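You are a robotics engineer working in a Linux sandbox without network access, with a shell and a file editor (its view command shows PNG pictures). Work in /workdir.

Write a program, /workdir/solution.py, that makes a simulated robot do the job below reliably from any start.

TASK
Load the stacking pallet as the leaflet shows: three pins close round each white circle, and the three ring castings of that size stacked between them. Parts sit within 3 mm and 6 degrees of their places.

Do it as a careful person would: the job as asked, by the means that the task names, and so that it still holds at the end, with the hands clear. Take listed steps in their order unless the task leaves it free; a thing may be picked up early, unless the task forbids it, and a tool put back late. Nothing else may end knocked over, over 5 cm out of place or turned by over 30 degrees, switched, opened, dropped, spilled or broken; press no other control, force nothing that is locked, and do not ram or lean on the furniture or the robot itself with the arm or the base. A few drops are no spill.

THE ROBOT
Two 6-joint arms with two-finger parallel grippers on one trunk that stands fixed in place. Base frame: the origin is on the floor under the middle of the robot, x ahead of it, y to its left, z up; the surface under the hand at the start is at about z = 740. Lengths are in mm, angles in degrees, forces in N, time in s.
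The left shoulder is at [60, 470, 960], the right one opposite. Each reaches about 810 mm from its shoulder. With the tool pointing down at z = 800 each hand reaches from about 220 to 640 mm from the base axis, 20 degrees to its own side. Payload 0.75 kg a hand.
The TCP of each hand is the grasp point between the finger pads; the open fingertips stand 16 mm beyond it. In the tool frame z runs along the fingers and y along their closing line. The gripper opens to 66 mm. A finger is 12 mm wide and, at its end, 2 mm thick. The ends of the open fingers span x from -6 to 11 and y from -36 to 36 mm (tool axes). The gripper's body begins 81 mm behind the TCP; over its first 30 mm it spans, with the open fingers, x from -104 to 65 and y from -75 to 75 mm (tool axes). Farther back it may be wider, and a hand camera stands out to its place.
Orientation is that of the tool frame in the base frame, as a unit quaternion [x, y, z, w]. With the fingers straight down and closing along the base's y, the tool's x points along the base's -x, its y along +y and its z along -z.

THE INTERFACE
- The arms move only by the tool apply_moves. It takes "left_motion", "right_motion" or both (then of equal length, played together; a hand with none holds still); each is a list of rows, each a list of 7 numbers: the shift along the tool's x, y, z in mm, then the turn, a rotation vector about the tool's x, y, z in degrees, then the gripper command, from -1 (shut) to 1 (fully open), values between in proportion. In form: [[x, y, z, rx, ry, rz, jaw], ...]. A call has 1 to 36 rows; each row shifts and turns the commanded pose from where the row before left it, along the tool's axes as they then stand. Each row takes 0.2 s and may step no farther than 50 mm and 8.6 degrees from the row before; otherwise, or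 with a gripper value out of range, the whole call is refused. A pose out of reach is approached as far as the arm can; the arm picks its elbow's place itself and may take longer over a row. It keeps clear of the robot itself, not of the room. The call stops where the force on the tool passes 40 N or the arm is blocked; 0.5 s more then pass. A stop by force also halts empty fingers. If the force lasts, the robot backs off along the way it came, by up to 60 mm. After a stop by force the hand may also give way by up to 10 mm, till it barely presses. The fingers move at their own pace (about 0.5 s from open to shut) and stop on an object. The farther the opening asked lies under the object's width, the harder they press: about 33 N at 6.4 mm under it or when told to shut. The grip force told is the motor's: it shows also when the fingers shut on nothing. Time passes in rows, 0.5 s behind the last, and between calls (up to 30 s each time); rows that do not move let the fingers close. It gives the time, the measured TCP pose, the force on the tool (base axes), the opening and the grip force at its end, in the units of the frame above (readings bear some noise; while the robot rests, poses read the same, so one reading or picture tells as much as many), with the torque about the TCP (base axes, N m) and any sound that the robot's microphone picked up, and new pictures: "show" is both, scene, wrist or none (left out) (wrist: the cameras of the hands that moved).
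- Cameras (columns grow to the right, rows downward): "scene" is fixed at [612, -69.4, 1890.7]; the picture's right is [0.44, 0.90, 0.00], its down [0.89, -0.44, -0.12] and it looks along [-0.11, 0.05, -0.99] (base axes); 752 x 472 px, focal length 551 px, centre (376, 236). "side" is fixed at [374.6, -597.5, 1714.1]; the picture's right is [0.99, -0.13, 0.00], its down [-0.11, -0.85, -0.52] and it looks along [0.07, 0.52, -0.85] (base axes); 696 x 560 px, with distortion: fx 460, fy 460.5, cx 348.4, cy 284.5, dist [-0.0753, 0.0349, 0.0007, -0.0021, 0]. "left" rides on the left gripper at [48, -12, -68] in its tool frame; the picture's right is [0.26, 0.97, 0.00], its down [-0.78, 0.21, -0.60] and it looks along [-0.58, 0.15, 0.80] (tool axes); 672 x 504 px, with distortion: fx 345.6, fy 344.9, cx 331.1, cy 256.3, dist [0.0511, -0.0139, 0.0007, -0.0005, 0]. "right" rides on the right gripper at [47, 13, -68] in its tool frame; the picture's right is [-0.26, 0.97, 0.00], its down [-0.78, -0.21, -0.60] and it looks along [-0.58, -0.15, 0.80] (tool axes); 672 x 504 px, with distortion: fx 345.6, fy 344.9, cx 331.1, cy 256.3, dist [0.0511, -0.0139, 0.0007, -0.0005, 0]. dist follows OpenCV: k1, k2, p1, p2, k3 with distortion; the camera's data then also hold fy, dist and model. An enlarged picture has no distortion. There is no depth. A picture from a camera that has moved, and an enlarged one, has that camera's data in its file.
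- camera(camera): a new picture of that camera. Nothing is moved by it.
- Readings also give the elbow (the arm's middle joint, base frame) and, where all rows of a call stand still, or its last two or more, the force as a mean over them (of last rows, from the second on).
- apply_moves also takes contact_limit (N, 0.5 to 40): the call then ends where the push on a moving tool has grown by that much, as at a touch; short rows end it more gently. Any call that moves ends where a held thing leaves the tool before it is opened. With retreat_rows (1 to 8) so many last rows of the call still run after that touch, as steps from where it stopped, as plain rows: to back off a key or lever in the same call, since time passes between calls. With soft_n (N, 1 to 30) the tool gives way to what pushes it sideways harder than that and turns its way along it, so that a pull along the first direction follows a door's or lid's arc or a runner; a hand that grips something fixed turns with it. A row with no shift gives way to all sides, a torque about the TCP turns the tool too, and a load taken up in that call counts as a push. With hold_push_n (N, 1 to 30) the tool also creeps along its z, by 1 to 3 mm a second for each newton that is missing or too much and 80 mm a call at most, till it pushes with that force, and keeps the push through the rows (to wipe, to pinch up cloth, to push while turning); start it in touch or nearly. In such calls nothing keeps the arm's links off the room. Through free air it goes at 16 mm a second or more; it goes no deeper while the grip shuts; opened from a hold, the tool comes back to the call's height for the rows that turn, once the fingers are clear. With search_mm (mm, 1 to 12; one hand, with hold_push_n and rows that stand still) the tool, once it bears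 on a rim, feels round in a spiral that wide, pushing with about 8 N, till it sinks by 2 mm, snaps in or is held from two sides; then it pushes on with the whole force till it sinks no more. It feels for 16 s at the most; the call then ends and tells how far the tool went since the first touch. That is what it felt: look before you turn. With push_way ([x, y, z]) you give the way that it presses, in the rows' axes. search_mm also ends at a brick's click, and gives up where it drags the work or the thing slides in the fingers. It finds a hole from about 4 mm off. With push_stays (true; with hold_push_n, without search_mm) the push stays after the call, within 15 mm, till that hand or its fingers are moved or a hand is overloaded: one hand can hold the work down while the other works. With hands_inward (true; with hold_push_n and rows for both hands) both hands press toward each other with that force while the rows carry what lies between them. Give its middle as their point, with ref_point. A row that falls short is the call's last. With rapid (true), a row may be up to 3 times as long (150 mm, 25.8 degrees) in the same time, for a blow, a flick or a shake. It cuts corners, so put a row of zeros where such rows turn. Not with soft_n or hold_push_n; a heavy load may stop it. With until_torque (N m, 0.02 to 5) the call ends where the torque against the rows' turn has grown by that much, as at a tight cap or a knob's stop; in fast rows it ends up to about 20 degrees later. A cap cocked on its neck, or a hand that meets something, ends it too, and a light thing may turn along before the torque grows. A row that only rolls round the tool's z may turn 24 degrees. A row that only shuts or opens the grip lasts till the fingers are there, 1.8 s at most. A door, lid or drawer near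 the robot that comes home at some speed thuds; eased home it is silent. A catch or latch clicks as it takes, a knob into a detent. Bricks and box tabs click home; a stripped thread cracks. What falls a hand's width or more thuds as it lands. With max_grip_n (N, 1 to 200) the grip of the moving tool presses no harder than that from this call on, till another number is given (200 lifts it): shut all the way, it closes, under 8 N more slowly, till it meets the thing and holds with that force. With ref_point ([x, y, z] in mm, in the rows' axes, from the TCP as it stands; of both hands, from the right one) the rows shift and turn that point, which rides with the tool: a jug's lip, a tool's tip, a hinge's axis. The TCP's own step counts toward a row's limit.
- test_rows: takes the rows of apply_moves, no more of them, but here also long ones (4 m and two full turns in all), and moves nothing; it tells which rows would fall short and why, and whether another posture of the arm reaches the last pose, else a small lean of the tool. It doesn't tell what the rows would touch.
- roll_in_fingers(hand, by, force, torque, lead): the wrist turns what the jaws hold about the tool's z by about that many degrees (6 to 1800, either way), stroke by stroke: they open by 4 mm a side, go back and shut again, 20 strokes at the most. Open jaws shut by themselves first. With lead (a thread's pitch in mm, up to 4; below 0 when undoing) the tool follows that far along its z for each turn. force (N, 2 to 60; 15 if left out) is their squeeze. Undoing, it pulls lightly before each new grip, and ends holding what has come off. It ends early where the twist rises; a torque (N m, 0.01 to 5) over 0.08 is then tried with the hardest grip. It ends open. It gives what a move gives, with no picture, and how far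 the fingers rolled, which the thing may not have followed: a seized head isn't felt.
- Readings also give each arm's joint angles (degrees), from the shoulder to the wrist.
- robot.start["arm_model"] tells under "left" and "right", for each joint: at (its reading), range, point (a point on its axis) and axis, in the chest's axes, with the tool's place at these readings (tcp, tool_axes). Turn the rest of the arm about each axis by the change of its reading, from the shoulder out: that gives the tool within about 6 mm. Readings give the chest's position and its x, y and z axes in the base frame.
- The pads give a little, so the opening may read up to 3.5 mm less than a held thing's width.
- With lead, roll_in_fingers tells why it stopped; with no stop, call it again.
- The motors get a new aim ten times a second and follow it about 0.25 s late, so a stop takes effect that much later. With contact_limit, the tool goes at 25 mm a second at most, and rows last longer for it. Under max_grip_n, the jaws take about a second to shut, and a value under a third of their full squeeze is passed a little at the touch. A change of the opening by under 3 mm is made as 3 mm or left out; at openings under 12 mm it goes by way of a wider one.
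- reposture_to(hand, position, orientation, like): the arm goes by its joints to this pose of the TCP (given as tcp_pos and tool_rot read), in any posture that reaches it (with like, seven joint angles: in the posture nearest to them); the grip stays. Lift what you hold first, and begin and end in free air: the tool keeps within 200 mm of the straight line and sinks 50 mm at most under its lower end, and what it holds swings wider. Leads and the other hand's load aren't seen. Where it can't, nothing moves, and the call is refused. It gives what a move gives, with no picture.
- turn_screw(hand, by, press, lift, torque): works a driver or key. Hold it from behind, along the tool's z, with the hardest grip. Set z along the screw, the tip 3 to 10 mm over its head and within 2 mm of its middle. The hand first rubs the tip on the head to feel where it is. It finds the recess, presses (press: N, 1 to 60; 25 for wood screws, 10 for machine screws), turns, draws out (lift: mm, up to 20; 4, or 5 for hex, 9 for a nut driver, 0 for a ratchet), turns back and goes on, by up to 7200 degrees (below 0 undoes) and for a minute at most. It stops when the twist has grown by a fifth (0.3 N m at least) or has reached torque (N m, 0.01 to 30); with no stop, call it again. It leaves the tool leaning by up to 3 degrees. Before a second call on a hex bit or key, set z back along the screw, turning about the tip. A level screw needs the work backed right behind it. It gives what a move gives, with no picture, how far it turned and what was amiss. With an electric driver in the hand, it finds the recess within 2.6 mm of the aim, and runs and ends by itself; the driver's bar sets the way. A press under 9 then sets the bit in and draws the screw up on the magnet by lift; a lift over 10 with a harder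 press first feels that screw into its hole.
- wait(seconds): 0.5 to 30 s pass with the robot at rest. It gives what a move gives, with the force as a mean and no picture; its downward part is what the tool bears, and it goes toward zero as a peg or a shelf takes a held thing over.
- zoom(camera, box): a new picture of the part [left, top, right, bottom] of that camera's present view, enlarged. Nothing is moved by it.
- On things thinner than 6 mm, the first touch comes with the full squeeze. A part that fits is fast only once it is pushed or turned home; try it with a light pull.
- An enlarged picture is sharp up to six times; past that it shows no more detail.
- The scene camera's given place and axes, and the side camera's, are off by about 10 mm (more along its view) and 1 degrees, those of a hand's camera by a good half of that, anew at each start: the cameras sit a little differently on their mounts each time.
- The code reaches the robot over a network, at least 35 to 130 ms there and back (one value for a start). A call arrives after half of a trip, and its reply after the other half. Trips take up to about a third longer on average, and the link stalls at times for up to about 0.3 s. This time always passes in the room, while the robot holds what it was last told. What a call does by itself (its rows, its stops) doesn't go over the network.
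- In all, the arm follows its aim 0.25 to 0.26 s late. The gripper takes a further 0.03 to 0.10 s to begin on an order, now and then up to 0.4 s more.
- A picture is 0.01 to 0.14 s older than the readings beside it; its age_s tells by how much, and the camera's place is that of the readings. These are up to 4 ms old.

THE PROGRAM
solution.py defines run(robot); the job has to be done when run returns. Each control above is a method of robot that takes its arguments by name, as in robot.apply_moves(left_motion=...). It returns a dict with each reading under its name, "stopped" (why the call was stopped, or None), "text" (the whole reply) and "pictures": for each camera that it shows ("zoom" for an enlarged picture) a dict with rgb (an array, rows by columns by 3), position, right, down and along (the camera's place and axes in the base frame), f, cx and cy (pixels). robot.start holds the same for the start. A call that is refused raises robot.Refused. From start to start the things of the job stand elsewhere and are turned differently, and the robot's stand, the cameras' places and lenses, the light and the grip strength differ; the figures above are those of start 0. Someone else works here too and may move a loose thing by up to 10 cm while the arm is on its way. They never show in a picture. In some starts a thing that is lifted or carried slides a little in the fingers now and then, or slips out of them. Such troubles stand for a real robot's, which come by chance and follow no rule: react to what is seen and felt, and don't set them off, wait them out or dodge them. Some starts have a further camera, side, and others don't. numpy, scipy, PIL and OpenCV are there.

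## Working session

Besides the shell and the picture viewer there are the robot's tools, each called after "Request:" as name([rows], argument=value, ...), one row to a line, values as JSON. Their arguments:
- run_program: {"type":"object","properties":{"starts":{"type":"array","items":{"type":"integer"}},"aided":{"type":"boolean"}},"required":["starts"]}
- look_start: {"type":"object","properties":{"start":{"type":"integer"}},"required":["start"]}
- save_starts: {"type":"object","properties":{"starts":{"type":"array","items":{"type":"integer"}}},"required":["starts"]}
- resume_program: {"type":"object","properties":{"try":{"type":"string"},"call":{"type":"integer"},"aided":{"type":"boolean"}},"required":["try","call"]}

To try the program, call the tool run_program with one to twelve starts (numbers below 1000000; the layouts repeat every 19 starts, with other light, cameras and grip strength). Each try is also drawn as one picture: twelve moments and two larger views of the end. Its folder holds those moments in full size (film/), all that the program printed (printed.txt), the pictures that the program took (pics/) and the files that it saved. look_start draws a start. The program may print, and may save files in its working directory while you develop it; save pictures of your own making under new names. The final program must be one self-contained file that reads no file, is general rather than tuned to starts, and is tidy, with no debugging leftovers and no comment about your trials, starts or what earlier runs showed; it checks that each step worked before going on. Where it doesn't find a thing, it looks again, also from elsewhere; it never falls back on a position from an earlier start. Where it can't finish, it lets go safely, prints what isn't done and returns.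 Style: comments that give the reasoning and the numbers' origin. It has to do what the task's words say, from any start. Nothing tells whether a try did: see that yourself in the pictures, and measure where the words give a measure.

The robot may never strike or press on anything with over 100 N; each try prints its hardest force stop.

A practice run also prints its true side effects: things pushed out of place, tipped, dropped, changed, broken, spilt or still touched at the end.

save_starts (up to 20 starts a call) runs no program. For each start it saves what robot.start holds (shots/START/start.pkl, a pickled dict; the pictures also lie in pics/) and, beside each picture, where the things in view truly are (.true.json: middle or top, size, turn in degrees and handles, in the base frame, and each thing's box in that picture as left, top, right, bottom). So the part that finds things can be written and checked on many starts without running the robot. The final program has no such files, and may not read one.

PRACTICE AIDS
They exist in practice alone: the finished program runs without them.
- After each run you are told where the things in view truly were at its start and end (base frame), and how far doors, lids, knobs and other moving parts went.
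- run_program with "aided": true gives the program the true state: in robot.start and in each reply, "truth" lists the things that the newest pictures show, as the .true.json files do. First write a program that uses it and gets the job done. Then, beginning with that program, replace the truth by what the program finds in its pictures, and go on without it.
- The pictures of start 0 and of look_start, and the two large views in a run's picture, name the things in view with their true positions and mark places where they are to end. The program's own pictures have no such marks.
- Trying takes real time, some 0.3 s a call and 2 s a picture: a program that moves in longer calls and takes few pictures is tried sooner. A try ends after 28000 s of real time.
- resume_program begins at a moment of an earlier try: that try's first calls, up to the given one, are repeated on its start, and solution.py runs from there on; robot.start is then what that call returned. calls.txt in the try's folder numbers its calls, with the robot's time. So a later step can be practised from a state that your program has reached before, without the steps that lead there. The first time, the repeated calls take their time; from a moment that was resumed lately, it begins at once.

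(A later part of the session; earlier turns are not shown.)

Request:
run_program(starts=[1,3,4,7], aided=true)

```text
start 1: the program ran to its end; ended at 602 s after 290 calls; force stops 0; side effects: none; picture: runs/021_start1/film.png
truly, at the start (base frame, mm): locating pin middle [452.0, -223.0, 781.0], turned -82.0 degrees; locating pin middle [459.0, -267.0, 781.0], turned -82.0 degrees; locating pin middle [465.0, -310.0, 781.0], turned -82.0 degrees; locating pin middle [496.0, -217.0, 781.0], turned -82.0 degrees; locating pin middle [502.0, -261.0, 781.0], turned -82.0 degrees; locating pin middle [508.0, -304.0, 781.0], turned -82.0 degrees; locating pin middle [540.0, -211.0, 781.0], turned -82.0 degrees; locating pin middle [546.0, -254.0, 781.0], turned -82.0 degrees; locating pin middle [552.0, -298.0, 781.0], turned -82.0 degrees; large ring casting middle [436.0, 231.0, 748.0], turned -90.0 degrees; large ring casting middle [580.0, 385.0, 748.0], turned -50.0 degrees; large ring casting middle [464.0, -443.0, 748.0], turned -102.0 degrees; medium ring casting middle [329.0, 381.0, 748.0], turned -76.0 degrees; medium ring casting middle [546.0, 243.0, 748.0], turned -38.0 degrees; medium ring casting middle [650.0, -405.0, 748.0], turned -37.0 degrees; small ring casting middle [751.0, 392.0, 748.0], turned -85.0 degrees
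truly, at the end (base frame, mm): locating pin middle [570.0, 112.0, 784.0], turned -2.0 degrees; locating pin middle [564.0, -6.0, 784.0], turned -25.0 degrees; locating pin middle [465.0, -310.0, 781.0], turned -82.0 degrees; locating pin middle [495.0, 155.0, 784.0], turned -45.0 degrees; locating pin middle [498.0, 32.0, 784.0], turned -11.0 degrees; locating pin middle [509.0, -303.0, 781.0], turned -82.0 degrees; locating pin middle [495.0, 69.0, 784.0], turned -15.0 degrees; locating pin middle [498.0, -44.0, 784.0], turned -21.0 degrees; locating pin middle [552.0, -297.0, 781.0], turned -82.0 degrees; large ring casting middle [436.0, 231.0, 748.0], turned -90.0 degrees; large ring casting middle [580.0, 385.0, 748.0], turned -50.0 degrees; large ring casting middle [464.0, -443.0, 748.0], turned -102.0 degrees; medium ring casting middle [329.0, 381.0, 748.0], turned -76.0 degrees; medium ring casting middle [546.0, 243.0, 748.0], turned -38.0 degrees; medium ring casting middle [650.0, -405.0, 748.0], turned -37.0 degrees; small ring casting middle [751.0, 392.0, 748.0], turned -85.0 degrees
7. ] 39 0.46
  lying [ 494.6 -188.2  747. ] 41 0.45
  lying [ 614.9 -142.9  747. ] 38 0.45
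  lying [ 493.2 -225.8  769. ] 40 0.5
  pallet True 142 0.62 [-0.1  0.2  0.3] [ 0.8  0.3 -0.6]
  block 45 0.8 [1.] [-1.6  5.4]
  standing? 61 0.87 [ 474.5 -185.8  815.6]
  pallet True 318 0.72 [ 0.1  0.2 -0.2] [-0.2  0.  -0.2]
  block 49 1.0 [0.4] [1.2 0.3]
  loose free 63 0.9 [ 476.1 -186.5  812.4] [-0.5 -0.7  1.4] lean 0
GUESS free [ 476.6 -185.8  811. ] -> ('free', array([ 476.6, -186.2,  811. ]))
plan pin 3 cost 1.2 right tilt 39 depth 26 free [ 476.6 -186.2  811. ] -> pallet 3
  loose free 59 0.84 [ 477.3 -186.7  810.5] [ 0.6 -0.5 -0.5] lean 1
  loose free 61 0.87 [ 477.3 -187.   811.3] [ 0.7 -0.6  0.3] lean 1
  grip at [-0.1 -0.1  1.8]
  lifted 12.7 12.7 33.0
  held 52 0.95 [-0.1 -1.1] [-0.9 -0.3 -0.3] 
  held 52 0.95 [-0.6 -0.6] [-0.6  0.4 -0.1] 
  pallet True 244 0.88 [ 0.  -0.1 -0.1] [ 0.3 -0.4  0.1]
  held 55 1.0 [ 0.  -0.2] [-0.4  0.1  0.2] 
  pallet True 115 0.72 [-0.1  0.1 -0. ] [ 0.1 -0.2  0. ]
  feel [ 0.4 -0.7 -2.2]
  feel [ 0.9 -1.2 -3.5]
  push [  1.2  -1.  -11.2]
  home [  1.6  -0.9 -15.7]
  pallet False 101 0.83 [-0.  -0.   0.1] [-0.1  0.  -0.1]
  pin 55 0.95 [-0.2  0.3] [ 0.4 -0.2 -0.3]
plan pin 4 cost 0.7 right tilt 33 depth 26 block 4 -> pallet 4
  block 69 1.0 [-0.1] [-1.  -1.4]
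  block 31 1.0 [0.] [ 0. -0.]
  pin 54 0.77 [0.2 0.5] [ 0.7 -0.2 -0.3]
  grip at [0.7 1.  0.7]
  lifted 12.7 12.7 33.4
  held 42 0.78 [-0.9 -0.7] [ 0.2  0.4 -0.2] 
  held 52 0.96 [-0.3 -0.5] [ 0.2  0.  -0.8] 
  pallet True 273 0.88 [ 0.1 -0.2 -0.1] [ 0.2 -0.2  0. ]
  held 53 0.98 [0.3 0.3] [ 0.3 -0.2 -0. ] 
  pallet True 177 0.88 [-0.1  0.   0. ] [-0.3  0.1  0.1]
  feel [ 1.  -0.5 -3.9]
  push [  1.1  -0.7 -12.4]
  home [  1.5  -0.5 -16.6]
  pallet True 164 0.93 [ 0. -0.  0.] [ 0.  -0.1 -0.1]
  pin 42 0.62 [-0.1  0.1] [ 0.4  0.2 -0.9]
plan pin 5 cost 0.2 right tilt 24 depth 26 block 7 -> pallet 5
  block 71 0.99 [-0.1] [0.2 0.2]
  block 29 1.0 [0.] [ 0. -0.]
  pin 60 0.86 [ 0.2 -0.1] [-0.  -0.2 -0.3]
  grip at [-0.7  0.1  0.3]
  lifted 12.7 12.7 33.4
  held 48 0.92 [-0.5 -0.7] [-0.1  0.2 -0.1] 
  held 46 0.88 [-0.2  0.2] [0.4 0.2 0.1] 
  pallet True 383 0.85 [ 0.1 -0.   0. ] [-0.1  0.2 -0.2]
  held 47 0.9 [ 0.1 -0.3] [ 0.1 -0.2 -0.6] 
  pallet True 252 0.79 [-0.1 -0.  -0.1] [ 0.  -0.2  0.3]
  feel [ 0.6 -0.3 -5.7]
  push [  0.8  -0.  -12.7]
  home [  0.8  -0.3 -16.6]
  pallet True 263 0.81 [ 0. -0.  0.] [-0.2  0.  -0.1]
  pin 55 0.79 [ 0.1 -0.2] [ 0.4  0.3 -1.5]
END 6

start 3: the program ran to its end; ended at 632 s after 288 calls; force stops 0; side effects: none; picture: runs/021_start3/film.png
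truly, at the start (base frame, mm): locating pin middle [302.0, -293.0, 781.0], turned -65.0 degrees; locating pin middle [320.0, -333.0, 781.0], turned -65.0 degrees; locating pin middle [338.0, -373.0, 781.0], turned -65.0 degrees; locating pin middle [342.0, -275.0, 781.0], turned -65.0 degrees; locating pin middle [360.0, -315.0, 781.0], turned -65.0 degrees; locating pin middle [378.0, -355.0, 781.0], turned -65.0 degrees; locating pin middle [382.0, -257.0, 781.0], turned -65.0 degrees; locating pin middle [400.0, -297.0, 781.0], turned -65.0 degrees; locating pin middle [418.0, -337.0, 781.0], turned -65.0 degrees; large ring casting middle [413.0, 155.0, 748.0], turned -82.0 degrees; large ring casting middle [580.0, 285.0, 748.0], turned -50.0 degrees; large ring casting middle [443.0, -524.0, 748.0], turned 16.0 degrees; medium ring casting middle [406.0, 274.0, 748.0], turned -99.0 degrees; medium ring casting middle [594.0, 138.0, 748.0], turned 98.0 degrees; medium ring casting middle [593.0, -533.0, 748.0], turned -22.0 degrees; small ring casting middle [730.0, 266.0, 748.0], turned -72.0 degrees
truly, at the end (base frame, mm): locating pin middle [364.0, 83.0, 747.0], turned -76.0 degrees; locating pin middle [495.0, -31.0, 784.0], turned 20.0 degrees; locating pin middle [338.0, -375.0, 781.0], turned -65.0 degrees; locating pin middle [570.0, 12.0, 784.0], turned 170.0 degrees; locating pin middle [564.0, -106.0, 784.0], turned -4.0 degrees; locating pin middle [498.0, -144.0, 784.0], turned 4.0 degrees; locating pin middle [495.0, 56.0, 784.0], turned -3.0 degrees; locating pin middle [498.0, -68.0, 784.0], turned 13.0 degrees; locating pin middle [418.0, -337.0, 781.0], turned -59.0 degrees; large ring casting middle [413.0, 155.0, 748.0], turned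 -82.0 degrees; large ring casting middle [580.0, 285.0, 748.0], turned -50.0 degrees; large ring casting middle [443.0, -524.0, 748.0], turned 16.0 degrees; medium ring casting middle [406.0, 274.0, 748.0], turned -99.0 degrees; medium ring casting middle [594.0, 138.0, 748.0], turned 98.0 degrees; medium ring casting middle [593.0, -533.0, 748.0], turned -22.0 degrees; small ring casting middle [730.0, 266.0, 748.0], turned -72.0 degrees
5  0.6 -0.2]
  feel [ 0.7 -0.2 -4.1]
  push [  0.3  -0.3 -11. ]
  home [  0.7  -0.2 -15.7]
  pallet True 134 0.86 [-0.   0.   0.1] [ 0.3 -0.2 -0. ]
  pin 62 0.89 [-0.4 -0.2] [ 0.2  0.2 -0.4]
plan pin 4 cost 0.3 right tilt 24 depth 26 block 7 -> pallet 4
  block 87 1.0 [-0.] [-1.4 -0.9]
  block 34 1.0 [0.1] [-0.   0.2]
  pin 59 0.84 [-0.1  0.3] [ 0.5 -0.1 -0.7]
  grip at [ 0.4 -0.2  0.5]
  lifted 12.8 12.8 33.3
  held 62 0.79 [ 0.2 -0. ] [ 0.3 -0.1 -0.2] 
  held 61 0.77 [0.  0.1] [ 0.4 -0.2 -0.3] 
  pallet True 306 0.91 [-0.2 -0.2 -0.2] [-1.   0.8  0.5]
  held 63 0.8 [0.2 0.2] [ 0.2 -0.1 -0.2] 
  pallet True 185 0.86 [0.  0.  0.1] [-0.2 -0.1 -0.4]
  feel [-0.9  0.2 -7.2]
  push [ -0.8   0.1 -13.1]
  home [ -0.    0.1 -16.2]
  pallet True 192 0.87 [0. 0. 0.] [-0.  -0.   0.2]
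  pin 62 0.89 [-0.   0.1] [ 0.3  0.4 -1.1]
plan pin 5 cost 0.0 right tilt 6 depth 26 block 6 -> pallet 5
  block 72 0.99 [-0.1] [-0.   1.7]
  block 37 1.0 [0.] [-0.   0.1]
  pin 55 0.79 [-0.  0.] [ 0.3  0.2 -1.1]
  grip at [-0.3 -0.4 -0.6]
CUT right stopped in row 8 (right hand): the held thing left the tool; the commanded pose is now the measured one [] 0.0 [ 422.9 -336.5  834.2]
Trouble: the pin slipped out of the right hand
  survey 0.82 [(0, 572.0, 288.0), (0, 406.0, 157.0), (1, 586.0, 140.0), (1, 398.0, 277.0), (2, 685.0, 174.0), (2, 722.0, 269.0), (2, 652.0, -357.0), (0, 435.0, -522.0), (1, 585.0, -531.0)]
  camera side 701 0.84
  lying [ 440.5 -378.7  747. ] 49 0.58
  loose lying 9 0.11 [ 457.1 -385.8  740.8] [ 6.1  7.2 -6.2] lean 104
  loose lying 14 0.17 [ 419.2 -320.3  751.9] [-31.8  72.8   4.9] lean 81
GUESS lying [ 451.  -393.1  747.    -0.9    1.6] -> None
  block 43 0.9 [0.1] [0.9 0.1]
  standing? 57 0.81 [ 410.9 -334.7  815.9]
  block 47 0.9 [-0.1] [-0.9  0.1]
  pin 55 0.79 [-1.7 -0.4] [-0.5  2.1 -0.7]
GUESS block 6 -> ('block', array(6))
plan pin 5 cost 0.1 right tilt 6 depth 26 block 3 -> pallet 5
  block 89 0.99 [0.] [ 0.3 -2. ]
  block 39 1.0 [0.] [0.  0.1]
  pin 55 0.79 [ 0.  -0.2] [ 0.   0.1 -0.4]
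  grip at [-0.4 -0.7 -0.6]
  lifted 12.8 12.8 33.1
  held 63 0.79 [ 0.5 -0.7] [-0.1 -0.3 -0.2] 
  held 60 0.74 [-0.   0.1] [ 0.5 -0.1 -0.5] 
  pallet True 264 0.84 [ 0.3 -0.1 -0.3] [-1.9  1.2  0.6]
  held 65 0.8 [0.  0.3] [ 0.2 -0.  -0.2] 
  pallet True 205 0.84 [-0.  -0.1  0. ] [-0.1  0.3 -0.3]
  feel [ 0.3  0.  -7. ]
  push [ -0.    0.3 -13. ]
  home [  0.6   0.1 -17.1]
  pallet True 248 0.85 [0.  0.1 0. ] [ 0.2 -0.3  0.1]
  pin 57 0.81 [-0.4 -0.2] [ 0.1  0.4 -0.2]
END 6

start 4: the program ran to its end; ended at 736 s after 334 calls; force stops 0; side effects: none; picture: runs/021_start4/film.png
truly, at the start (base frame, mm): locating pin middle [422.0, -195.0, 781.0], turned -108.0 degrees; locating pin middle [409.0, -237.0, 781.0], turned -108.0 degrees; locating pin middle [395.0, -279.0, 781.0], turned -108.0 degrees; locating pin middle [464.0, -208.0, 781.0], turned -108.0 degrees; locating pin middle [451.0, -250.0, 781.0], turned -108.0 degrees; locating pin middle [437.0, -292.0, 781.0], turned -108.0 degrees; locating pin middle [506.0, -222.0, 781.0], turned -108.0 degrees; locating pin middle [493.0, -264.0, 781.0], turned -108.0 degrees; locating pin middle [479.0, -306.0, 781.0], turned -108.0 degrees; large ring casting middle [330.0, 204.0, 748.0], turned 51.0 degrees; large ring casting middle [577.0, 429.0, 748.0], turned -56.0 degrees; large ring casting middle [448.0, -424.0, 748.0], turned -3.0 degrees; medium ring casting middle [350.0, 369.0, 748.0], turned -119.0 degrees; medium ring casting middle [501.0, 295.0, 748.0], turned -60.0 degrees; medium ring casting middle [671.0, -428.0, 748.0], turned -149.0 degrees; small ring casting middle [724.0, 399.0, 748.0], turned -116.0 degrees
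truly, at the end (base frame, mm): locating pin middle [570.0, 112.0, 784.0], turned -40.0 degrees; locating pin middle [410.0, -237.0, 781.0], turned -107.0 degrees; locating pin middle [397.0, -279.0, 781.0], turned -108.0 degrees; locating pin middle [498.0, 32.0, 784.0], turned -24.0 degrees; locating pin middle [452.0, -250.0, 781.0], turned -107.0 degrees; locating pin middle [498.0, -44.0, 784.0], turned -168.0 degrees; locating pin middle [564.0, -6.0, 784.0], turned -163.0 degrees; locating pin middle [495.0, 68.0, 784.0], turned -150.0 degrees; locating pin middle [495.0, 155.0, 784.0], turned -41.0 degrees; large ring casting middle [330.0, 204.0, 748.0], turned 51.0 degrees; large ring casting middle [577.0, 429.0, 748.0], turned -56.0 degrees; large ring casting middle [448.0, -424.0, 748.0], turned -3.0 degrees; medium ring casting middle [350.0, 369.0, 748.0], turned -119.0 degrees; medium ring casting middle [501.0, 295.0, 748.0], turned -60.0 degrees; medium ring casting middle [671.0, -428.0, 748.0], turned -149.0 degrees; small ring casting middle [724.0, 399.0, 748.0], turned -116.0 degrees
el [ 0.4  0.3 -2.3]
  feel [ 0.2  0.1 -1.9]
  feel [ 0.7 -0.8 -2.2]
  feel [ 0.5 -0.9 -2.1]
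  feel [-0.3 -1.  -1.5]
  feel [-1.7 -0.  -1.1]
  feel [ 0.1  0.6 -1.3]
  feel [-0.3  0.6 -1.6]
  feel [ 0.1  0.1 -2. ]
RETRY
  held 48 0.84 [-0.2 -0.3] [-0.   0.1 -0.2] 
  pallet True 159 0.88 [-0. -0. -0.] [-0.1 -0.1 -0.1]
  held 46 0.81 [0. 0.] [ 0. -0.  0.] 
  pallet True 169 0.92 [-0.  -0.   0.1] [ 0.1 -0.1 -0. ]
  feel [ 1.4 -0.7 -5.8]
  push [  1.2  -0.7 -13.5]
  home [  1.7  -0.4 -16.9]
  pallet True 151 0.91 [ 0.  0. -0.] [ 0.2 -0.1  0.1]
  pin 41 0.75 [0.1 0.1] [ 0.8  0.3 -0.9]
plan pin 3 cost 1.2 right tilt 39 depth 26 block 8 -> pallet 3
  block 42 1.0 [-0.1] [0.4 0.1]
  block 12 1.0   pin 43 0.61 [-0.4  1. ] [ 0.  -0.3  0.3]
  grip at [-0.2 -0.2 -0.7]
  lifted 12.9 12.9 32.8
  held 45 0.8 [-0.4 -3.4] [-1.   0.5 -0.7] 
  held 53 0.95 [-0.1  0.8] [ 0.6 -0.   0. ] 
  pallet True 206 0.89 [-0.1  0.   0.1] [ 0.2  0.3 -0.7]
  held 50 0.89 [-0.1  0.3] [ 0.4  0.  -0. ] 
  pallet True 127 0.79 [-0.  0. -0.] [ 0.2 -0.  -0.3]
  feel [ 0.6 -0.8 -7. ]
  push [  0.5  -0.7 -14.5]
  home [  1.2  -0.4 -15.8]
  pallet False 102 0.89 [ 0.1 -0.   0. ] [-0.1 -0.1 -0. ]
  pin 50 0.88 [-0.2  0.1] [ 0.1 -0.4  0.1]
plan pin 4 cost 1.1 right tilt 33 depth 26 block 5 -> pallet 4
  block 62 0.98 [-0.2] [-1.3  1.5]
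  block 30 1.0 [0.] [ 0. -0.]
  pin 62 0.89 [0.4 0.1] [ 0.2 -0.9 -0.7]
  grip at [-0.1 -0.4 -1. ]
  lifted 12.9 12.9 32.8
  held 54 0.95 [ 0.  -1.9] [-0.7  0.  -0.8] 
  held 49 0.86 [-0.2 -0. ] [ 0.2 -0.  -0.5] 
  pallet True 247 0.91 [-0.  -0.2 -0.2] [0.2 0.1 0.6]
  held 51 0.89 [0.1 0.4] [ 0.2 -0.   0.1] 
  pallet True 156 0.88 [0.  0.1 0.1] [-0.4  0.1  0.3]
  feel [ 1.  -0.5 -7.6]
  push [  1.2  -0.3 -14.4]
  home [  2.   -0.2 -17. ]
  pallet True 175 0.94 [ 0.   0.  -0.1] [-0.1 -0.1  0.1]
  pin 57 0.88 [-0.3  0.5] [ 0.   0.1 -0.8]
plan pin 5 cost 0.3 right tilt 24 depth 26 block 3 -> pallet 5
  block 53 0.9 [0.1] [ 0.7 -0.3]
  block 42 1.0 [-0.] [-0.1 -0.1]
  pin 58 0.83 [-0.2 -0.3] [-0.4  0.9 -1. ]
  grip at [-1.2 -2.4  0.5]
  lifted 12.9 12.9 33.0
  held 41 0.71 [ 0.  -0.9] [ 0.1 -0.  -0.8] 
  held 52 0.9 [-0.3 -0.5] [-0.2  0.  -0.6] 
  pallet True 373 0.86 [0.  0.1 0.1] [ 0.6  0.3 -0.4]
  held 52 0.9 [-0.1 -0.2] [-0.1  0.1 -0.2] 
  pallet True 243 0.84 [-0.1 -0.  -0. ] [-0.2  0.2  0.1]
  feel [ 1.2 -0.3 -4.1]
  push [  0.7  -0.2 -13.2]
  home [  1.4  -0.3 -17.7]
  pallet True 264 0.87 [ 0.  0. -0.] [ 0.1 -0.2 -0. ]
  pin 53 0.76 [-0.   0.1] [ 0.3  0.2 -1. ]
END 6

start 7: the program ran to its end; ended at 1082 s after 481 calls; force stops 0; side effects: none; picture: runs/021_start7/film.png
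truly, at the start (base frame, mm): locating pin middle [424.0, -244.0, 781.0], turned -123.0 degrees; locating pin middle [400.0, -281.0, 781.0], turned -123.0 degrees; locating pin middle [376.0, -318.0, 781.0], turned -123.0 degrees; locating pin middle [461.0, -268.0, 781.0], turned -123.0 degrees; locating pin middle [437.0, -305.0, 781.0], turned -123.0 degrees; locating pin middle [413.0, -342.0, 781.0], turned -123.0 degrees; locating pin middle [498.0, -291.0, 781.0], turned -123.0 degrees; locating pin middle [474.0, -328.0, 781.0], turned -123.0 degrees; locating pin middle [450.0, -366.0, 781.0], turned -123.0 degrees; large ring casting middle [410.0, 176.0, 748.0], turned -111.0 degrees; large ring casting middle [579.0, 355.0, 748.0], turned -46.0 degrees; large ring casting middle [449.0, -465.0, 748.0], turned 7.0 degrees; medium ring casting middle [455.0, 375.0, 748.0], turned -102.0 degrees; medium ring casting middle [555.0, 198.0, 748.0], turned -44.0 degrees; medium ring casting middle [597.0, -458.0, 748.0], turned -20.0 degrees; small ring casting middle [749.0, 341.0, 748.0], turned -112.0 degrees
truly, at the end (base frame, mm): locating pin middle [498.0, -18.0, 784.0], turned -46.0 degrees; locating pin middle [498.0, -94.0, 784.0], turned -44.0 degrees; locating pin middle [564.0, -56.0, 784.0], turned -51.0 degrees; locating pin middle [495.0, 18.0, 784.0], turned -26.0 degrees; locating pin middle [435.0, -306.0, 781.0], turned -124.0 degrees; locating pin middle [495.0, 105.0, 784.0], turned -161.0 degrees; locating pin middle [570.0, 62.0, 784.0], turned -38.0 degrees; locating pin middle [527.0, -20.0, 771.0], turned -140.0 degrees; locating pin middle [450.0, -326.0, 769.0], turned -58.0 degrees; large ring casting middle [410.0,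 176.0, 748.0], turned -111.0 degrees; large ring casting middle [579.0, 355.0, 748.0], turned -46.0 degrees; large ring casting middle [449.0, -465.0, 748.0], turned 7.0 degrees; medium ring casting middle [455.0, 375.0, 748.0], turned -102.0 degrees; medium ring casting middle [555.0, 198.0, 748.0], turned -44.0 degrees; medium ring casting middle [597.0, -458.0, 748.0], turned -20.0 degrees; small ring casting middle [749.0, 341.0, 748.0], turned -112.0 degrees
461.0), (0, 451.0, -468.0), (2, 582.0, -329.0)]
plan pin 3 cost 1.4 right tilt 30 depth 26 block 0 -> pallet 3
  block 36 0.95 [1.1] [-4.   1.1]
  block 42 0.95 [0.] [ 0.1 -0.1]
  pin 64 0.91 [ 0. -0.] [ 0.2  0.2 -1.1]
  grip at [ 0.5 -0.1  2.1]
  lifted 12.9 12.9 28.1
  held 69 0.82 [-0.1 -0.8] [-0.2 -0.1 -0.5] 
  held 68 0.8 [ 0.1 -0. ] [-0.2 -0.1  0. ] 
  pallet True 220 0.84 [-0.   0.2  0. ] [-0.2  0.2 -0.2]
  held 66 0.78 [-0.2 -0.3] [ 0.1  0.1 -0.4] 
  pallet True 108 0.63 [ 0.1 -0.1 -0. ] [ 1.1  0.  -0.1]
  feel [ 1.5  0.  -1.9]
  feel [ 0.  -0.6 -4.1]
  push [ 0.7 -0.7 -9.2]
  home [  1.4  -0.9 -13.6]
  pallet True 112 0.75 [-0.1  0.   0.1] [ 0.2 -0.2 -0.2]
  pin 60 0.9 [-0.6  0.4] [-0.1 -0.3 -0.5]
plan pin 4 cost 0.7 right tilt 27 depth 26 block 2 -> pallet 4
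  block 60 0.98 [0.] [-0.8 -0.3]
  block 68 0.97 [-0.] [0. 0.]
  pin 63 0.9 [ 0.3 -0.3] [-0.2 -0.9 -1. ]
  grip at [-0.2  1.  -0.4]
  lifted 12.9 12.9 27.9
  held 64 0.78 [-0.8 -0.7] [ 0.3  0.2 -0.6] 
  held 70 0.85 [0.3 0.3] [ 0.5 -0.3 -0.3] 
  pallet True 243 0.9 [ 0.2  0.  -0.1] [-1.   0.1  0.1]
  held 69 0.84 [-0.   0.6] [ 0.5  0.  -0.1] 
  pallet True 160 0.84 [ 0.1 -0.1  0.1] [0.4 0.3 0.3]
  feel [ 1.6 -0.8 -2.4]
  feel [ 0.7 -0.4 -5.7]
  push [  1.3  -0.1 -11.5]
  home [  1.2  -0.3 -16.9]
  pallet True 158 0.78 [-0.   0.1 -0.1] [-0.2 -0.1 -0.2]
  pin 56 0.81 [-0.9  0.1] [-0.5  0.   0.3]
plan pin 5 cost 4.1 right tilt -114 depth 46 lying [ 421.7 -348.4  769.    -2.6    1.6] -> lying [354.9 -99.9 747.    2.4   1.6]
  loose lying 64 0.76 [ 423.2 -348.8  762.1] [ 1.5 -0.4 -6.9] lean 100
Trouble: the right hand has no room or reach for the pin
  survey 0.79 [(0, 582.0, 352.0), (1, 458.0, 372.0), (2, 680.0, 170.0), (2, 753.0, 338.0), (2, 582.0, -330.0), (1, 599.0, -461.0), (1, 558.0, 194.0), (0, 413.0, 172.0), (0, 451.0, -468.0)]
plan pin 5 cost 0.2 right tilt 12 depth 26 block 1 -> pallet 5
  block 92 1.0 [0.7] [-2.1  0.6]
  block 70 1.0 [0.] [-0.   0.1]
  pin 53 0.76 [-0.1  0.1] [ 0.4 -0.1 -0.9]
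  grip at [ 1.9 -0.5  1.5]
  lifted 12.9 12.9 27.8
  held 67 0.81 [ 0.1 -0.5] [ 0.5 -0.   0.1] 
  held 61 0.72 [0.4 1.1] [ 1.1 -0.4 -0.9] 
  pallet True 232 0.72 [ 0.   0.2 -0.2] [-0.9  0.5  0.2]
  held 64 0.75 [-0.1 -0.3] [ 0.3 -0.1 -0.2] 
  pallet True 212 0.82 [ 0.1 -0.1  0. ] [ 0.  -0.1  0. ]
  feel [ 0.4 -0.2 -3. ]
  feel [ 0.1 -0.1 -4.9]
  push [  0.2  -0.3 -10.3]
  home [  0.6  -0.2 -16.8]
  pallet True 249 0.76 [-0.   0.1  0. ] [0.  0.  0.4]
  pin 62 0.89 [-0.4 -0.3] [-0.   0.2 -0.8]
END 6
```

```bash
cd /workdir && cat > sm.sh <<'EOF'
for f in "$@"; do echo "== $f"; grep -E "^[A-Za-z]|SLID|loose|touch|TRUE|standing\?|opening" $f/printed.txt | cut -c1-190; done
EOF
sh sm.sh runs/021_start1 runs/021_start3 runs/021_start4
```

```text
== runs/021_start1
first left 1.0 (339, np.float64(0.92))
first right 0.99 (418, np.float64(0.83))
plan pin 0 cost 2.4 right tilt 24 depth 26 block 2 -> pallet 12
plan pin 0 cost 0.2 left tilt 27 depth 26 pallet 12 -> pallet 0
plan pin 1 cost 2.5 right tilt 24 depth 26 block 5 -> pallet 12
plan pin 1 cost 0.2 left tilt 27 depth 26 pallet 12 -> pallet 1
FAKE DROP pin [557.2  10.1 901. ]
Trouble: the pin slipped out of the left hand
  loose lying 22 0.3 [596.2 -61.8 752.1] [ -9.2   4.4 -18.9] lean 123
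  loose lying 23 0.25 [565.5  -6.4 783.9] [-39.8  59.9  12.9] lean 65
GUESS lying [605.3 -66.2 771.   -1.    1.6] -> None
  standing? 63 0.9 [559.7   6.6 834. ]
  loose free 68 0.97 [559.3   7.3 834.2] [ 0.8 -0.3 -0.8] lean 0
GUESS free [558.4   7.5 835. ] -> ('free', array([558.1,   7.5, 835. ]))
plan pin 1 cost 1.0 left tilt 39 depth 26 free [558.1   7.5 835. ] -> pallet 1
  loose free 66 0.94 [559.1   6.7 833.7] [ 1.1 -0.8 -1.3] lean 1
  loose free 57 0.9 [558.7   6.8 834. ] [ 1.2 -1.4 -1. ] lean 0
FAKE DROP pin [531.3   0.2 903.9]
Trouble: the pin slipped out of the left hand
  loose lying 23 0.27 [558.3  -3.8 800. ] [-19.8  71.7  29. ] lean 61
  loose lying 22 0.26 [584.6 -72.1 764.8] [ 6.6  3.4 -6.2] lean 112
GUESS lying [578.1 -75.5 771.   -1.    1.6] -> None
  loose lying 20 0.24 [559.3  -5.8 797.2] [-18.7  69.8  26.2] lean 64
  loose lying 22 0.25 [550.3 -17.5 792.9] [-27.8  58.   21.9] lean 69
GUESS lying [578.1 -75.5 771.   -1.    1.6] -> None
  standing? 62 0.89 [537.3  -1.5 833. ]
  loose free 65 0.93 [536.   -0.7 833.1] [ 1.7  2.4 -1.9] lean 1
GUESS free [534.4  -3.1 835. ] -> ('free', array([534.4,  -3. , 835. ]))
plan pin 1 cost 0.7 left tilt 36 depth 26 free [534.4  -3.  835. ] -> pallet 1
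  loose free 68 0.97 [535.6  -3.3 833.5] [ 1.2 -0.4 -1.5] lean 0
  loose free 68 0.97 [535.1  -3.6 834.1] [ 1.3 -1.5 -0.9] lean 0
plan pin 2 cost 1.2 right tilt 39 depth 26 block 8 -> pallet 2
plan pin 3 cost 1.5 right tilt 36 depth 26 block 1 -> pallet 3
FAKE DROP pin [ 474.  -184.9  905. ]
Trouble: the pin slipped out of the right hand
  standing? 61 0.87 [ 474.5 -185.8  815.6]
  loose free 63 0.9 [ 476.1 -186.5  812.4] [-0.5 -0.7  1.4] lean 0
GUESS free [ 476.6 -185.8  811. ] -> ('free', array([ 476.6, -186.2,  811. ]))
plan pin 3 cost 1.2 right tilt 39 depth 26 free [ 476.6 -186.2  811. ] -> pallet 3
  loose free 59 0.84 [ 477.3 -186.7  810.5] [ 0.6 -0.5 -0.5] lean 1
  loose free 61 0.87 [ 477.3 -187.   811.3] [ 0.7 -0.6  0.3] lean 1
plan pin 4 cost 0.7 right tilt 33 depth 26 block 4 -> pallet 4
plan pin 5 cost 0.2 right tilt 24 depth 26 block 7 -> pallet 5
END 6
== runs/021_start3
first left 0.99 (407, np.float64(0.87))
first right 1.0 (527, np.float64(0.91))
plan pin 0 cost 3.7 right tilt 27 depth 26 block 2 -> pallet 9
FAKE DROP pin [ 345.7 -246.3  902.9]
Trouble: the pin slipped out of the right hand
  loose lying 80 0.95 [ 316.6 -185.7  742.9] [ 2.2 -3.  -4.1] lean 96
GUESS lying [ 314.4 -182.7  747.     2.     1.6] -> ('lying', array([ 316.5, -185.6,  747. ,    2. ,    1.6]))
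plan pin 0 cost 0.5 right tilt 54 depth 20 lying [ 316.5 -185.6  747.     2.     1.6] -> free [330.  75. 811.]
  loose lying 75 0.93 [ 320.7 -187.2  746.6] [ 4.2 -1.6 -0.4] lean 90
  loose lying 77 0.92 [ 318.7 -185.1  747.3] [-1.8  1.9  0.3] lean 91
  touch 6 [1.4 0.7 3.7]
  touch 6 [ 1.8  1.2 -0.4]
  TRUE [('locating pin', [341.0, 74.0, 776.0], 2)] [331.8  76.3 775.1]
plan pin 0 cost 1.0 left tilt 39 depth 26 free [330.  75. 811.] -> pallet 0
  loose free 69 0.99 [336.6  75.3 810. ] [ 6.6  0.3 -1. ] lean 0
  loose free 67 0.99 [337.3  76.1 811. ] [ 0.7 -0.6 -0. ] lean 0
FAKE DROP pin [339.   79.3 828.3]
Trouble: the pin slipped out of the left hand
  loose lying 64 0.89 [389.8  94.8 746. ] [-0.2  0.5 -1. ] lean 90
GUESS lying [390.   94.3 747.    0.3   1.6] -> ('lying', array([389.7,  94.9, 747. ,   0.3,   1.6]))
plan pin 0 cost 1.8 left tilt 72 depth 20 lying [389.7  94.9 747.    0.3   1.6] -> free [305. -50. 811.]
  loose lying 57 0.76 [389.4  93.4 723. ] [ -0.3  -1.5 -24. ] lean 110
Trouble: the left hand has no room or reach for the pin
plan pin 0 cost 3.4 right tilt 27 depth 26 block 5 -> pallet 9
plan pin 0 cost 1.0 left tilt 39 depth 26 pallet 9 -> pallet 0
FAKE DROP pin [492.2 -66.4 903.6]
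Trouble: the pin slipped out of the left hand
  loose lying 66 0.73 [472.   -4.8 772.6] [-2.3 -2.2  1.6] lean 87
GUESS lying [474.3  -2.6 771.    1.8   1.6] -> ('lying', array([471.8,  -4.6, 771. ,   1.9,   1.6]))
plan pin 0 cost 0.4 left tilt -54 depth 20 lying [471.8  -4.6 771.    1.9   1.6] -> free [280. 125. 811.]
  loose lying 70 0.77 [474.3  -9.1 772.3] [ 2.5 -4.5  1.3] lean 85
  loose lying 69 0.76 [473.1  -4.9 770.7] [-0.5  2.3 -0.3] lean 90
  touch 6 [ 3.3 -1.8  0.7]
  touch 6 [0.5 0.3 1.6]
  TRUE [('locating pin', [288.0, 124.0, 775.0], 0)] [280.4 125.3 777.1]
plan pin 0 cost 1.7 left tilt 36 depth 26 free [280. 125. 811.] -> pallet 0
  loose free 70 1.0 [279.4 125.4 809. ] [-0.6  0.4 -2. ] lean 1
  loose free 70 1.0 [279.5 126.  809.5] [-0.1 -2.  -1.5] lean 0
plan pin 1 cost 2.5 right tilt 36 depth 26 block 8 -> pallet 1
plan pin 2 cost 0.8 right tilt 24 depth 26 block 1 -> pallet 2
plan pin 3 cost 0.5 right tilt 27 depth 26 block 4 -> pallet 3
plan pin 4 cost 0.3 right tilt 24 depth 26 block 7 -> pallet 4
plan pin 5 cost 0.0 right tilt 6 depth 26 block 6 -> pallet 5
CUT right stopped in row 8 (right hand): the held thing left the tool; the commanded pose is now the measured one [] 0.0 [ 422.9 -336.5  834.2]
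Trouble: the pin slipped out of the right hand
  loose lying 9 0.11 [ 457.1 -385.8  740.8] [ 6.1  7.2 -6.2] lean 104
  loose lying 14 0.17 [ 419.2 -320.3  751.9] [-31.8  72.8   4.9] lean 81
GUESS lying [ 451.  -393.1  747.    -0.9    1.6] -> None
  standing? 57 0.81 [ 410.9 -334.7  815.9]
GUESS block 6 -> ('block', array(6))
plan pin 5 cost 0.1 right tilt 6 depth 26 block 3 -> pallet 5
END 6
== runs/021_start4
first left 0.99 (473, np.float64(0.92))
first right 1.0 (463, np.float64(0.86))
plan pin 0 cost 2.6 right tilt 27 depth 26 block 6 -> pallet 12
plan pin 0 cost 2.8 right tilt 24 depth 26 block 2 -> pallet 12
plan pin 0 cost 0.2 left tilt 27 depth 26 pallet 12 -> pallet 0
FAKE DROP pin [559.1  24.2 903.9]
Trouble: the pin slipped out of the left hand
  loose lying 27 0.32 [590.   72.2 761.6] [ 3.  -7.5 -9.4] lean 109
  loose lying 28 0.33 [571.8  11.9 792.2] [-15.3 -67.8  21.2] lean 62
GUESS lying [587.   79.7 771.    1.1   1.6] -> None
  standing? 65 0.93 [559.   21.9 834.8]
  loose free 68 0.97 [559.2  22.  834.4] [ 0.4 -0.2 -0.6] lean 0
GUESS free [558.8  22.1 835. ] -> ('free', array([558.3,  22.1, 835. ]))
plan pin 0 cost 0.8 left tilt 39 depth 26 free [558.3  22.1 835. ] -> pallet 0
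  loose free 64 0.91 [559.2  21.2 833.2] [ 1.  -1.  -1.8] lean 0
  loose free 60 0.92 [558.8  21.  833.9] [ 1.2 -2.8 -1.1] lean 0
plan pin 1 cost 2.6 right tilt 24 depth 26 block 6 -> pallet 12
FAKE DROP pin [ 495.3 -213.8  906. ]
Trouble: the pin slipped out of the right hand
  block 31 0.91   block 31 0.91   standing? 40 0.57 [ 503.3 -191.4  816. ]
  block 32 0.84   block 2 0.05   standing? 67 0.96 [ 488.3 -211.3  832.2]
  block 27 0.84   block 3 0.09   loose free 54 0.77 [ 487.7 -211.8  833.5] [-0.5 -0.2  0.5] lean 0
GUESS free [ 488.2 -211.6  833. ] -> ('free', array([ 487.9, -211.7,  833. ]))
plan pin 1 cost 2.9 right tilt 24 depth 26 free [ 487.9 -211.7  833. ] -> pallet 12
  loose free 48 0.94 [ 488.6 -211.7  833.4] [0.7 0.  0.4] lean 0
  loose free 48 0.87 [ 488.9 -211.5  833.4] [-0.2  0.5  0.4] lean 0
plan pin 1 cost 0.2 left tilt 27 depth 26 pallet 12 -> pallet 1
FAKE DROP pin [532.5   2.1 909.6]
Trouble: the pin slipped out of the left hand
  loose lying 67 0.8 [548.7  53.2 771.9] [-0.8 -0.3  0.9] lean 87
GUESS lying [549.5  53.5 771.    1.3   1.6] -> ('lying', array([547.7,  53.6, 771. ,   1.4,   1.6]))
plan pin 1 cost 4.7 right tilt -126 depth 46 lying [547.7  53.6 771.    1.4   1.6] -> lying [380.   85.5 747.    1.6   1.6]
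  loose lying 62 0.83 [551.   53.3 765.3] [ 3.3 -0.3 -5.7] lean 95
  loose lying 60 0.71 [551.   51.4 768.1] [-0.1 -1.1 -2.9] lean 90
  touch 6 [0.3 1.4 1.8]
  touch 6 [ 0.9  1.7 -1.7]
  touch 10 [ 1.7  3.  -1.9]
  TRUE [('locating pin', [379.0, 45.0, 747.0], 88)] [381.7  53.  745.2]
plan pin 1 cost 0.6 left tilt -48 depth 20 lying [380.   85.5 747.    1.6   1.6] -> free [455. 400. 811.]
  loose lying 81 0.89 [382.7  90.1 746.8] [ 2.7  4.6 -0.2] lean 88
  loose lying 79 0.89 [382.8  91.  747.7] [ 0.2 -0.3  0.7] lean 89
  touch 6 [1.9 1.1 0.1]
  touch 6 [ 1.4 -0.2  2.1]
  TRUE [('locating pin', [452.0, 389.0, 775.0], 1)] [456.4 399.9 777.6]
plan pin 1 cost 0.0 left tilt 6 depth 26 free [455. 400. 811.] -> pallet 1
  loose free 63 0.9 [454.6 398.8 809.8] [-0.4 -1.2 -1.2] lean 0
  loose free 58 0.83 [453.7 398.8 811.8] [-0.3  0.   0.8] lean 0
plan pin 2 cost 1.8 right tilt 39 depth 26 block 7 -> pallet 2
RETRY
plan pin 3 cost 1.2 right tilt 39 depth 26 block 8 -> pallet 3
plan pin 4 cost 1.1 right tilt 33 depth 26 block 5 -> pallet 4
plan pin 5 cost 0.3 right tilt 24 depth 26 block 3 -> pallet 5
END 6
```

```bash
cd /workdir && sh sm.sh runs/021_start7
```

```text
== runs/021_start7
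first left 0.99 (389, np.float64(0.9))
first right 0.99 (460, np.float64(0.84))
plan pin 0 cost 3.1 right tilt 18 depth 26 block 6 -> pallet 12
FAKE DROP pin [ 458.7 -328.4  903.4]
Trouble: the pin slipped out of the right hand
  standing? 33 0.66 [ 462.1 -312.4  801.3]
  standing? 47 0.71 [ 461.7 -324.9  826.2]
  loose free 38 0.86 [ 459.3 -327.8  832.6] [-0.3 -0.1 -0.4] lean 0
GUESS free [ 459.6 -327.7  833. ] -> ('free', array([ 459.1, -327.9,  833. ]))
plan pin 0 cost 3.2 right tilt 18 depth 26 free [ 459.1 -327.9  833. ] -> pallet 12
  loose free 44 0.75 [ 462.3 -328.   835.8] [ 3.2 -0.1  2.8] lean 1
  loose free 28 0.61 [ 468.  -332.2  840.3] [ 3.  -2.5  7.3] lean 1
  held 71 0.82 [ 1.  -0.8] [ -0.9  -0.5 -15.9] SLID
FAKE DROP pin [ 476.2 -335.4  848.7]
Trouble: the pin slipped out of the right hand
  standing? 43 0.72 [ 446.4 -348.4  806.8]
  loose free 28 0.4 [ 447.2 -336.9  834.1] [4.9 9.7 1.1] lean 1
  loose free 14 0.2 [ 443.1 -330.1  830.7] [ 0.9 16.5 -2.3] lean 0
GUESS free [ 442.2 -346.6  833. ] -> None
  standing? 40 0.67 [ 444.9 -355.7  837. ]
  loose free 36 0.51 [ 442.  -343.8  831.2] [-2.9 11.1 -1.8] lean 2
  loose free 23 0.33 [ 436.2 -333.3  830.3] [-8.7 21.7 -2.7] lean 0
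GUESS free [ 444.9 -354.9  833. ] -> None
  standing? 42 0.7 [ 456.6 -316.   796.4]
  loose free 43 0.61 [ 457.8 -323.1  825.1] [  4.4 -11.5  -7.9] lean 3
GUESS free [ 453.5 -311.6  833. ] -> ('free', array([ 454.4, -324.2,  833. ]))
plan pin 0 cost 3.9 right tilt 18 depth 20 free [ 454.4 -324.2  833. ] -> pallet 12
  loose free 30 0.57 [ 463.8 -324.3  830. ] [ 9.4 -0.  -3. ] lean 0
  loose free 32 0.52 [ 464.7 -324.1  830.5] [ 3.7 -1.6 -2.5] lean 0
Trouble: the pin is not where it was
  standing? 34 0.52 [ 465.7 -318.1  806.7]
  standing? 41 0.68 [ 437.6 -346.4  806.6]
  loose free 32 0.46 [ 442.6 -339.8  828.9] [ 6.2  9.8 -4.1] lean 1
  loose free 16 0.24 [ 429.9 -335.8  830.6] [-6.4 13.8 -2.4] lean 1
GUESS free [ 436.4 -349.6  833. ] -> None
  standing? 41 0.59 [ 443.9 -348.1  809. ]
CUT right None ["right hand out of reach, approached as far as the arm can: row 10 (row 10: the arm would meet the robot's body; short by 14.0 mm and 4.0 degrees)"] 65.9 [ 173.4 -542.4  887.
Trouble: the right arm was stopped on its way
  standing? 27 0.49 [ 470.2 -318.4  798.3]
  standing? 39 0.65 [ 437.  -350.2  819.7]
  standing? 37 0.53 [ 443.2 -348.1  810.7]
CUT right None ["right hand out of reach, approached as far as the arm can: row 11 (row 11: the arm would meet the robot's body; short by 12.0 mm and 3.0 degrees)"] 65.9 [ 173.4 -539.8  882.
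Trouble: the right arm was stopped on its way
  standing? 37 0.54 [ 466.4 -317.5  803.5]
  standing? 39 0.65 [ 435.6 -348.7  820.9]
  standing? 36 0.51 [ 442.8 -346.3  814.3]
  standing? 27 0.39 [ 435.6 -342.3  800.7]
  standing? 47 0.78 [ 438.6 -353.8  802.1]
  loose free 30 0.44 [ 441.1 -340.5  833.1] [ 8.8 12.9  0.1] lean 1
  loose free 26 0.37 [ 435.7 -335.7  831.6] [ 3.4 17.7 -1.4] lean 1
GUESS free [ 432.3 -353.4  833. ] -> None
  standing? 32 0.46 [ 436.2 -344.2  811.1]
  standing? 36 0.51 [511.8 117.4 836.9]
  standing? 27 0.39 [608.   27.1 833.2]
  standing? 25 0.36 [508.8  -3.1 835.9]
  standing? 24 0.34 [524.6 -12.8 826. ]
  standing? 27 0.39 [504.8 -62.5 801.7]
  standing? 31 0.44 [556.1 -62.  825.6]
  standing? 29 0.41 [ 610.3 -189.9  810.3]
  standing? 33 0.47 [ 502.3 -176.6  820.1]
  standing? 31 0.44 [ 586.5 -201.   828.3]
plan pin 0 cost 2.9 right tilt 18 depth 26 block 7 -> pallet 12
plan pin 0 cost 0.7 left tilt 39 depth 26 pallet 12 -> pallet 0
FAKE DROP pin [540.7 -47.7 903. ]
Trouble: the pin slipped out of the left hand
  loose lying 64 0.98 [ 421.7 -348.4  772.7] [-0.1 -0.9  3.7] lean 85
GUESS lying [ 421.8 -347.5  769.    -2.6    1.6] -> ('lying', array([ 421.7, -348.4,  769. ,   -2.6,    1.6]))
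  loose lying 18 0.21 [583.2 -94.3 777.6] [4.4 6.1 6.6] lean 91
  loose lying 28 0.33 [588.2 -92.8 763. ] [ 9.4  7.6 -8. ] lean 115
GUESS lying [ 578.8 -100.4  771.    -0.9    1.6] -> None
  loose lying 19 0.23 [582.8 -95.2 778.5] [4.1 5.2 7.5] lean 91
  loose lying 25 0.3 [587.3 -93.  763.6] [ 8.5  7.4 -7.4] lean 115
GUESS lying [ 578.8 -100.4  771.    -0.9    1.6] -> None
  standing? 29 0.49 [ 438.6 -357.8  810.1]
  standing? 34 0.57 [ 443.3 -359.   831.5]
  standing? 32 0.68 [ 441.8 -344.7  813.9]
  loose free 56 0.8 [ 435.3 -311.9  820.7] [ -3.8  23.4 -12.3] lean 2
GUESS free [ 439.2 -335.4  833. ] -> ('free', array([ 431.1, -317.4,  833. ]))
plan pin 0 cost 3.5 right tilt 18 depth 26 block 8 -> pallet 12
plan pin 0 cost 1.3 left tilt 39 depth 20 pallet 12 -> pallet 0
plan pin 1 cost 2.9 right tilt 18 depth 26 block 3 -> pallet 12
plan pin 1 cost 0.6 left tilt 39 depth 26 pallet 12 -> pallet 1
plan pin 2 cost 0.9 right tilt 33 depth 26 block 5 -> pallet 2
plan pin 2 cost 1.0 right tilt 33 depth 26 block 2 -> pallet 2
plan pin 2 cost 1.2 right tilt 33 depth 26 block 1 -> pallet 2
plan pin 2 cost 1.4 right tilt 33 depth 26 block 0 -> pallet 2
plan pin 2 cost 1.6 right tilt 33 depth 20 block 5 -> pallet 2
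plan pin 3 cost 1.0 right tilt 33 depth 26 block 2 -> pallet 3
plan pin 3 cost 1.1 right tilt 30 depth 26 block 1 -> pallet 3
plan pin 3 cost 1.4 right tilt 30 depth 26 block 0 -> pallet 3
plan pin 4 cost 0.7 right tilt 27 depth 26 block 2 -> pallet 4
plan pin 5 cost 4.1 right tilt -114 depth 46 lying [ 421.7 -348.4  769.    -2.6    1.6] -> lying [354.9 -99.9 747.    2.4   1.6]
  loose lying 64 0.76 [ 423.2 -348.8  762.1] [ 1.5 -0.4 -6.9] lean 100
Trouble: the right hand has no room or reach for the pin
plan pin 5 cost 0.2 right tilt 12 depth 26 block 1 -> pallet 5
END 6
```

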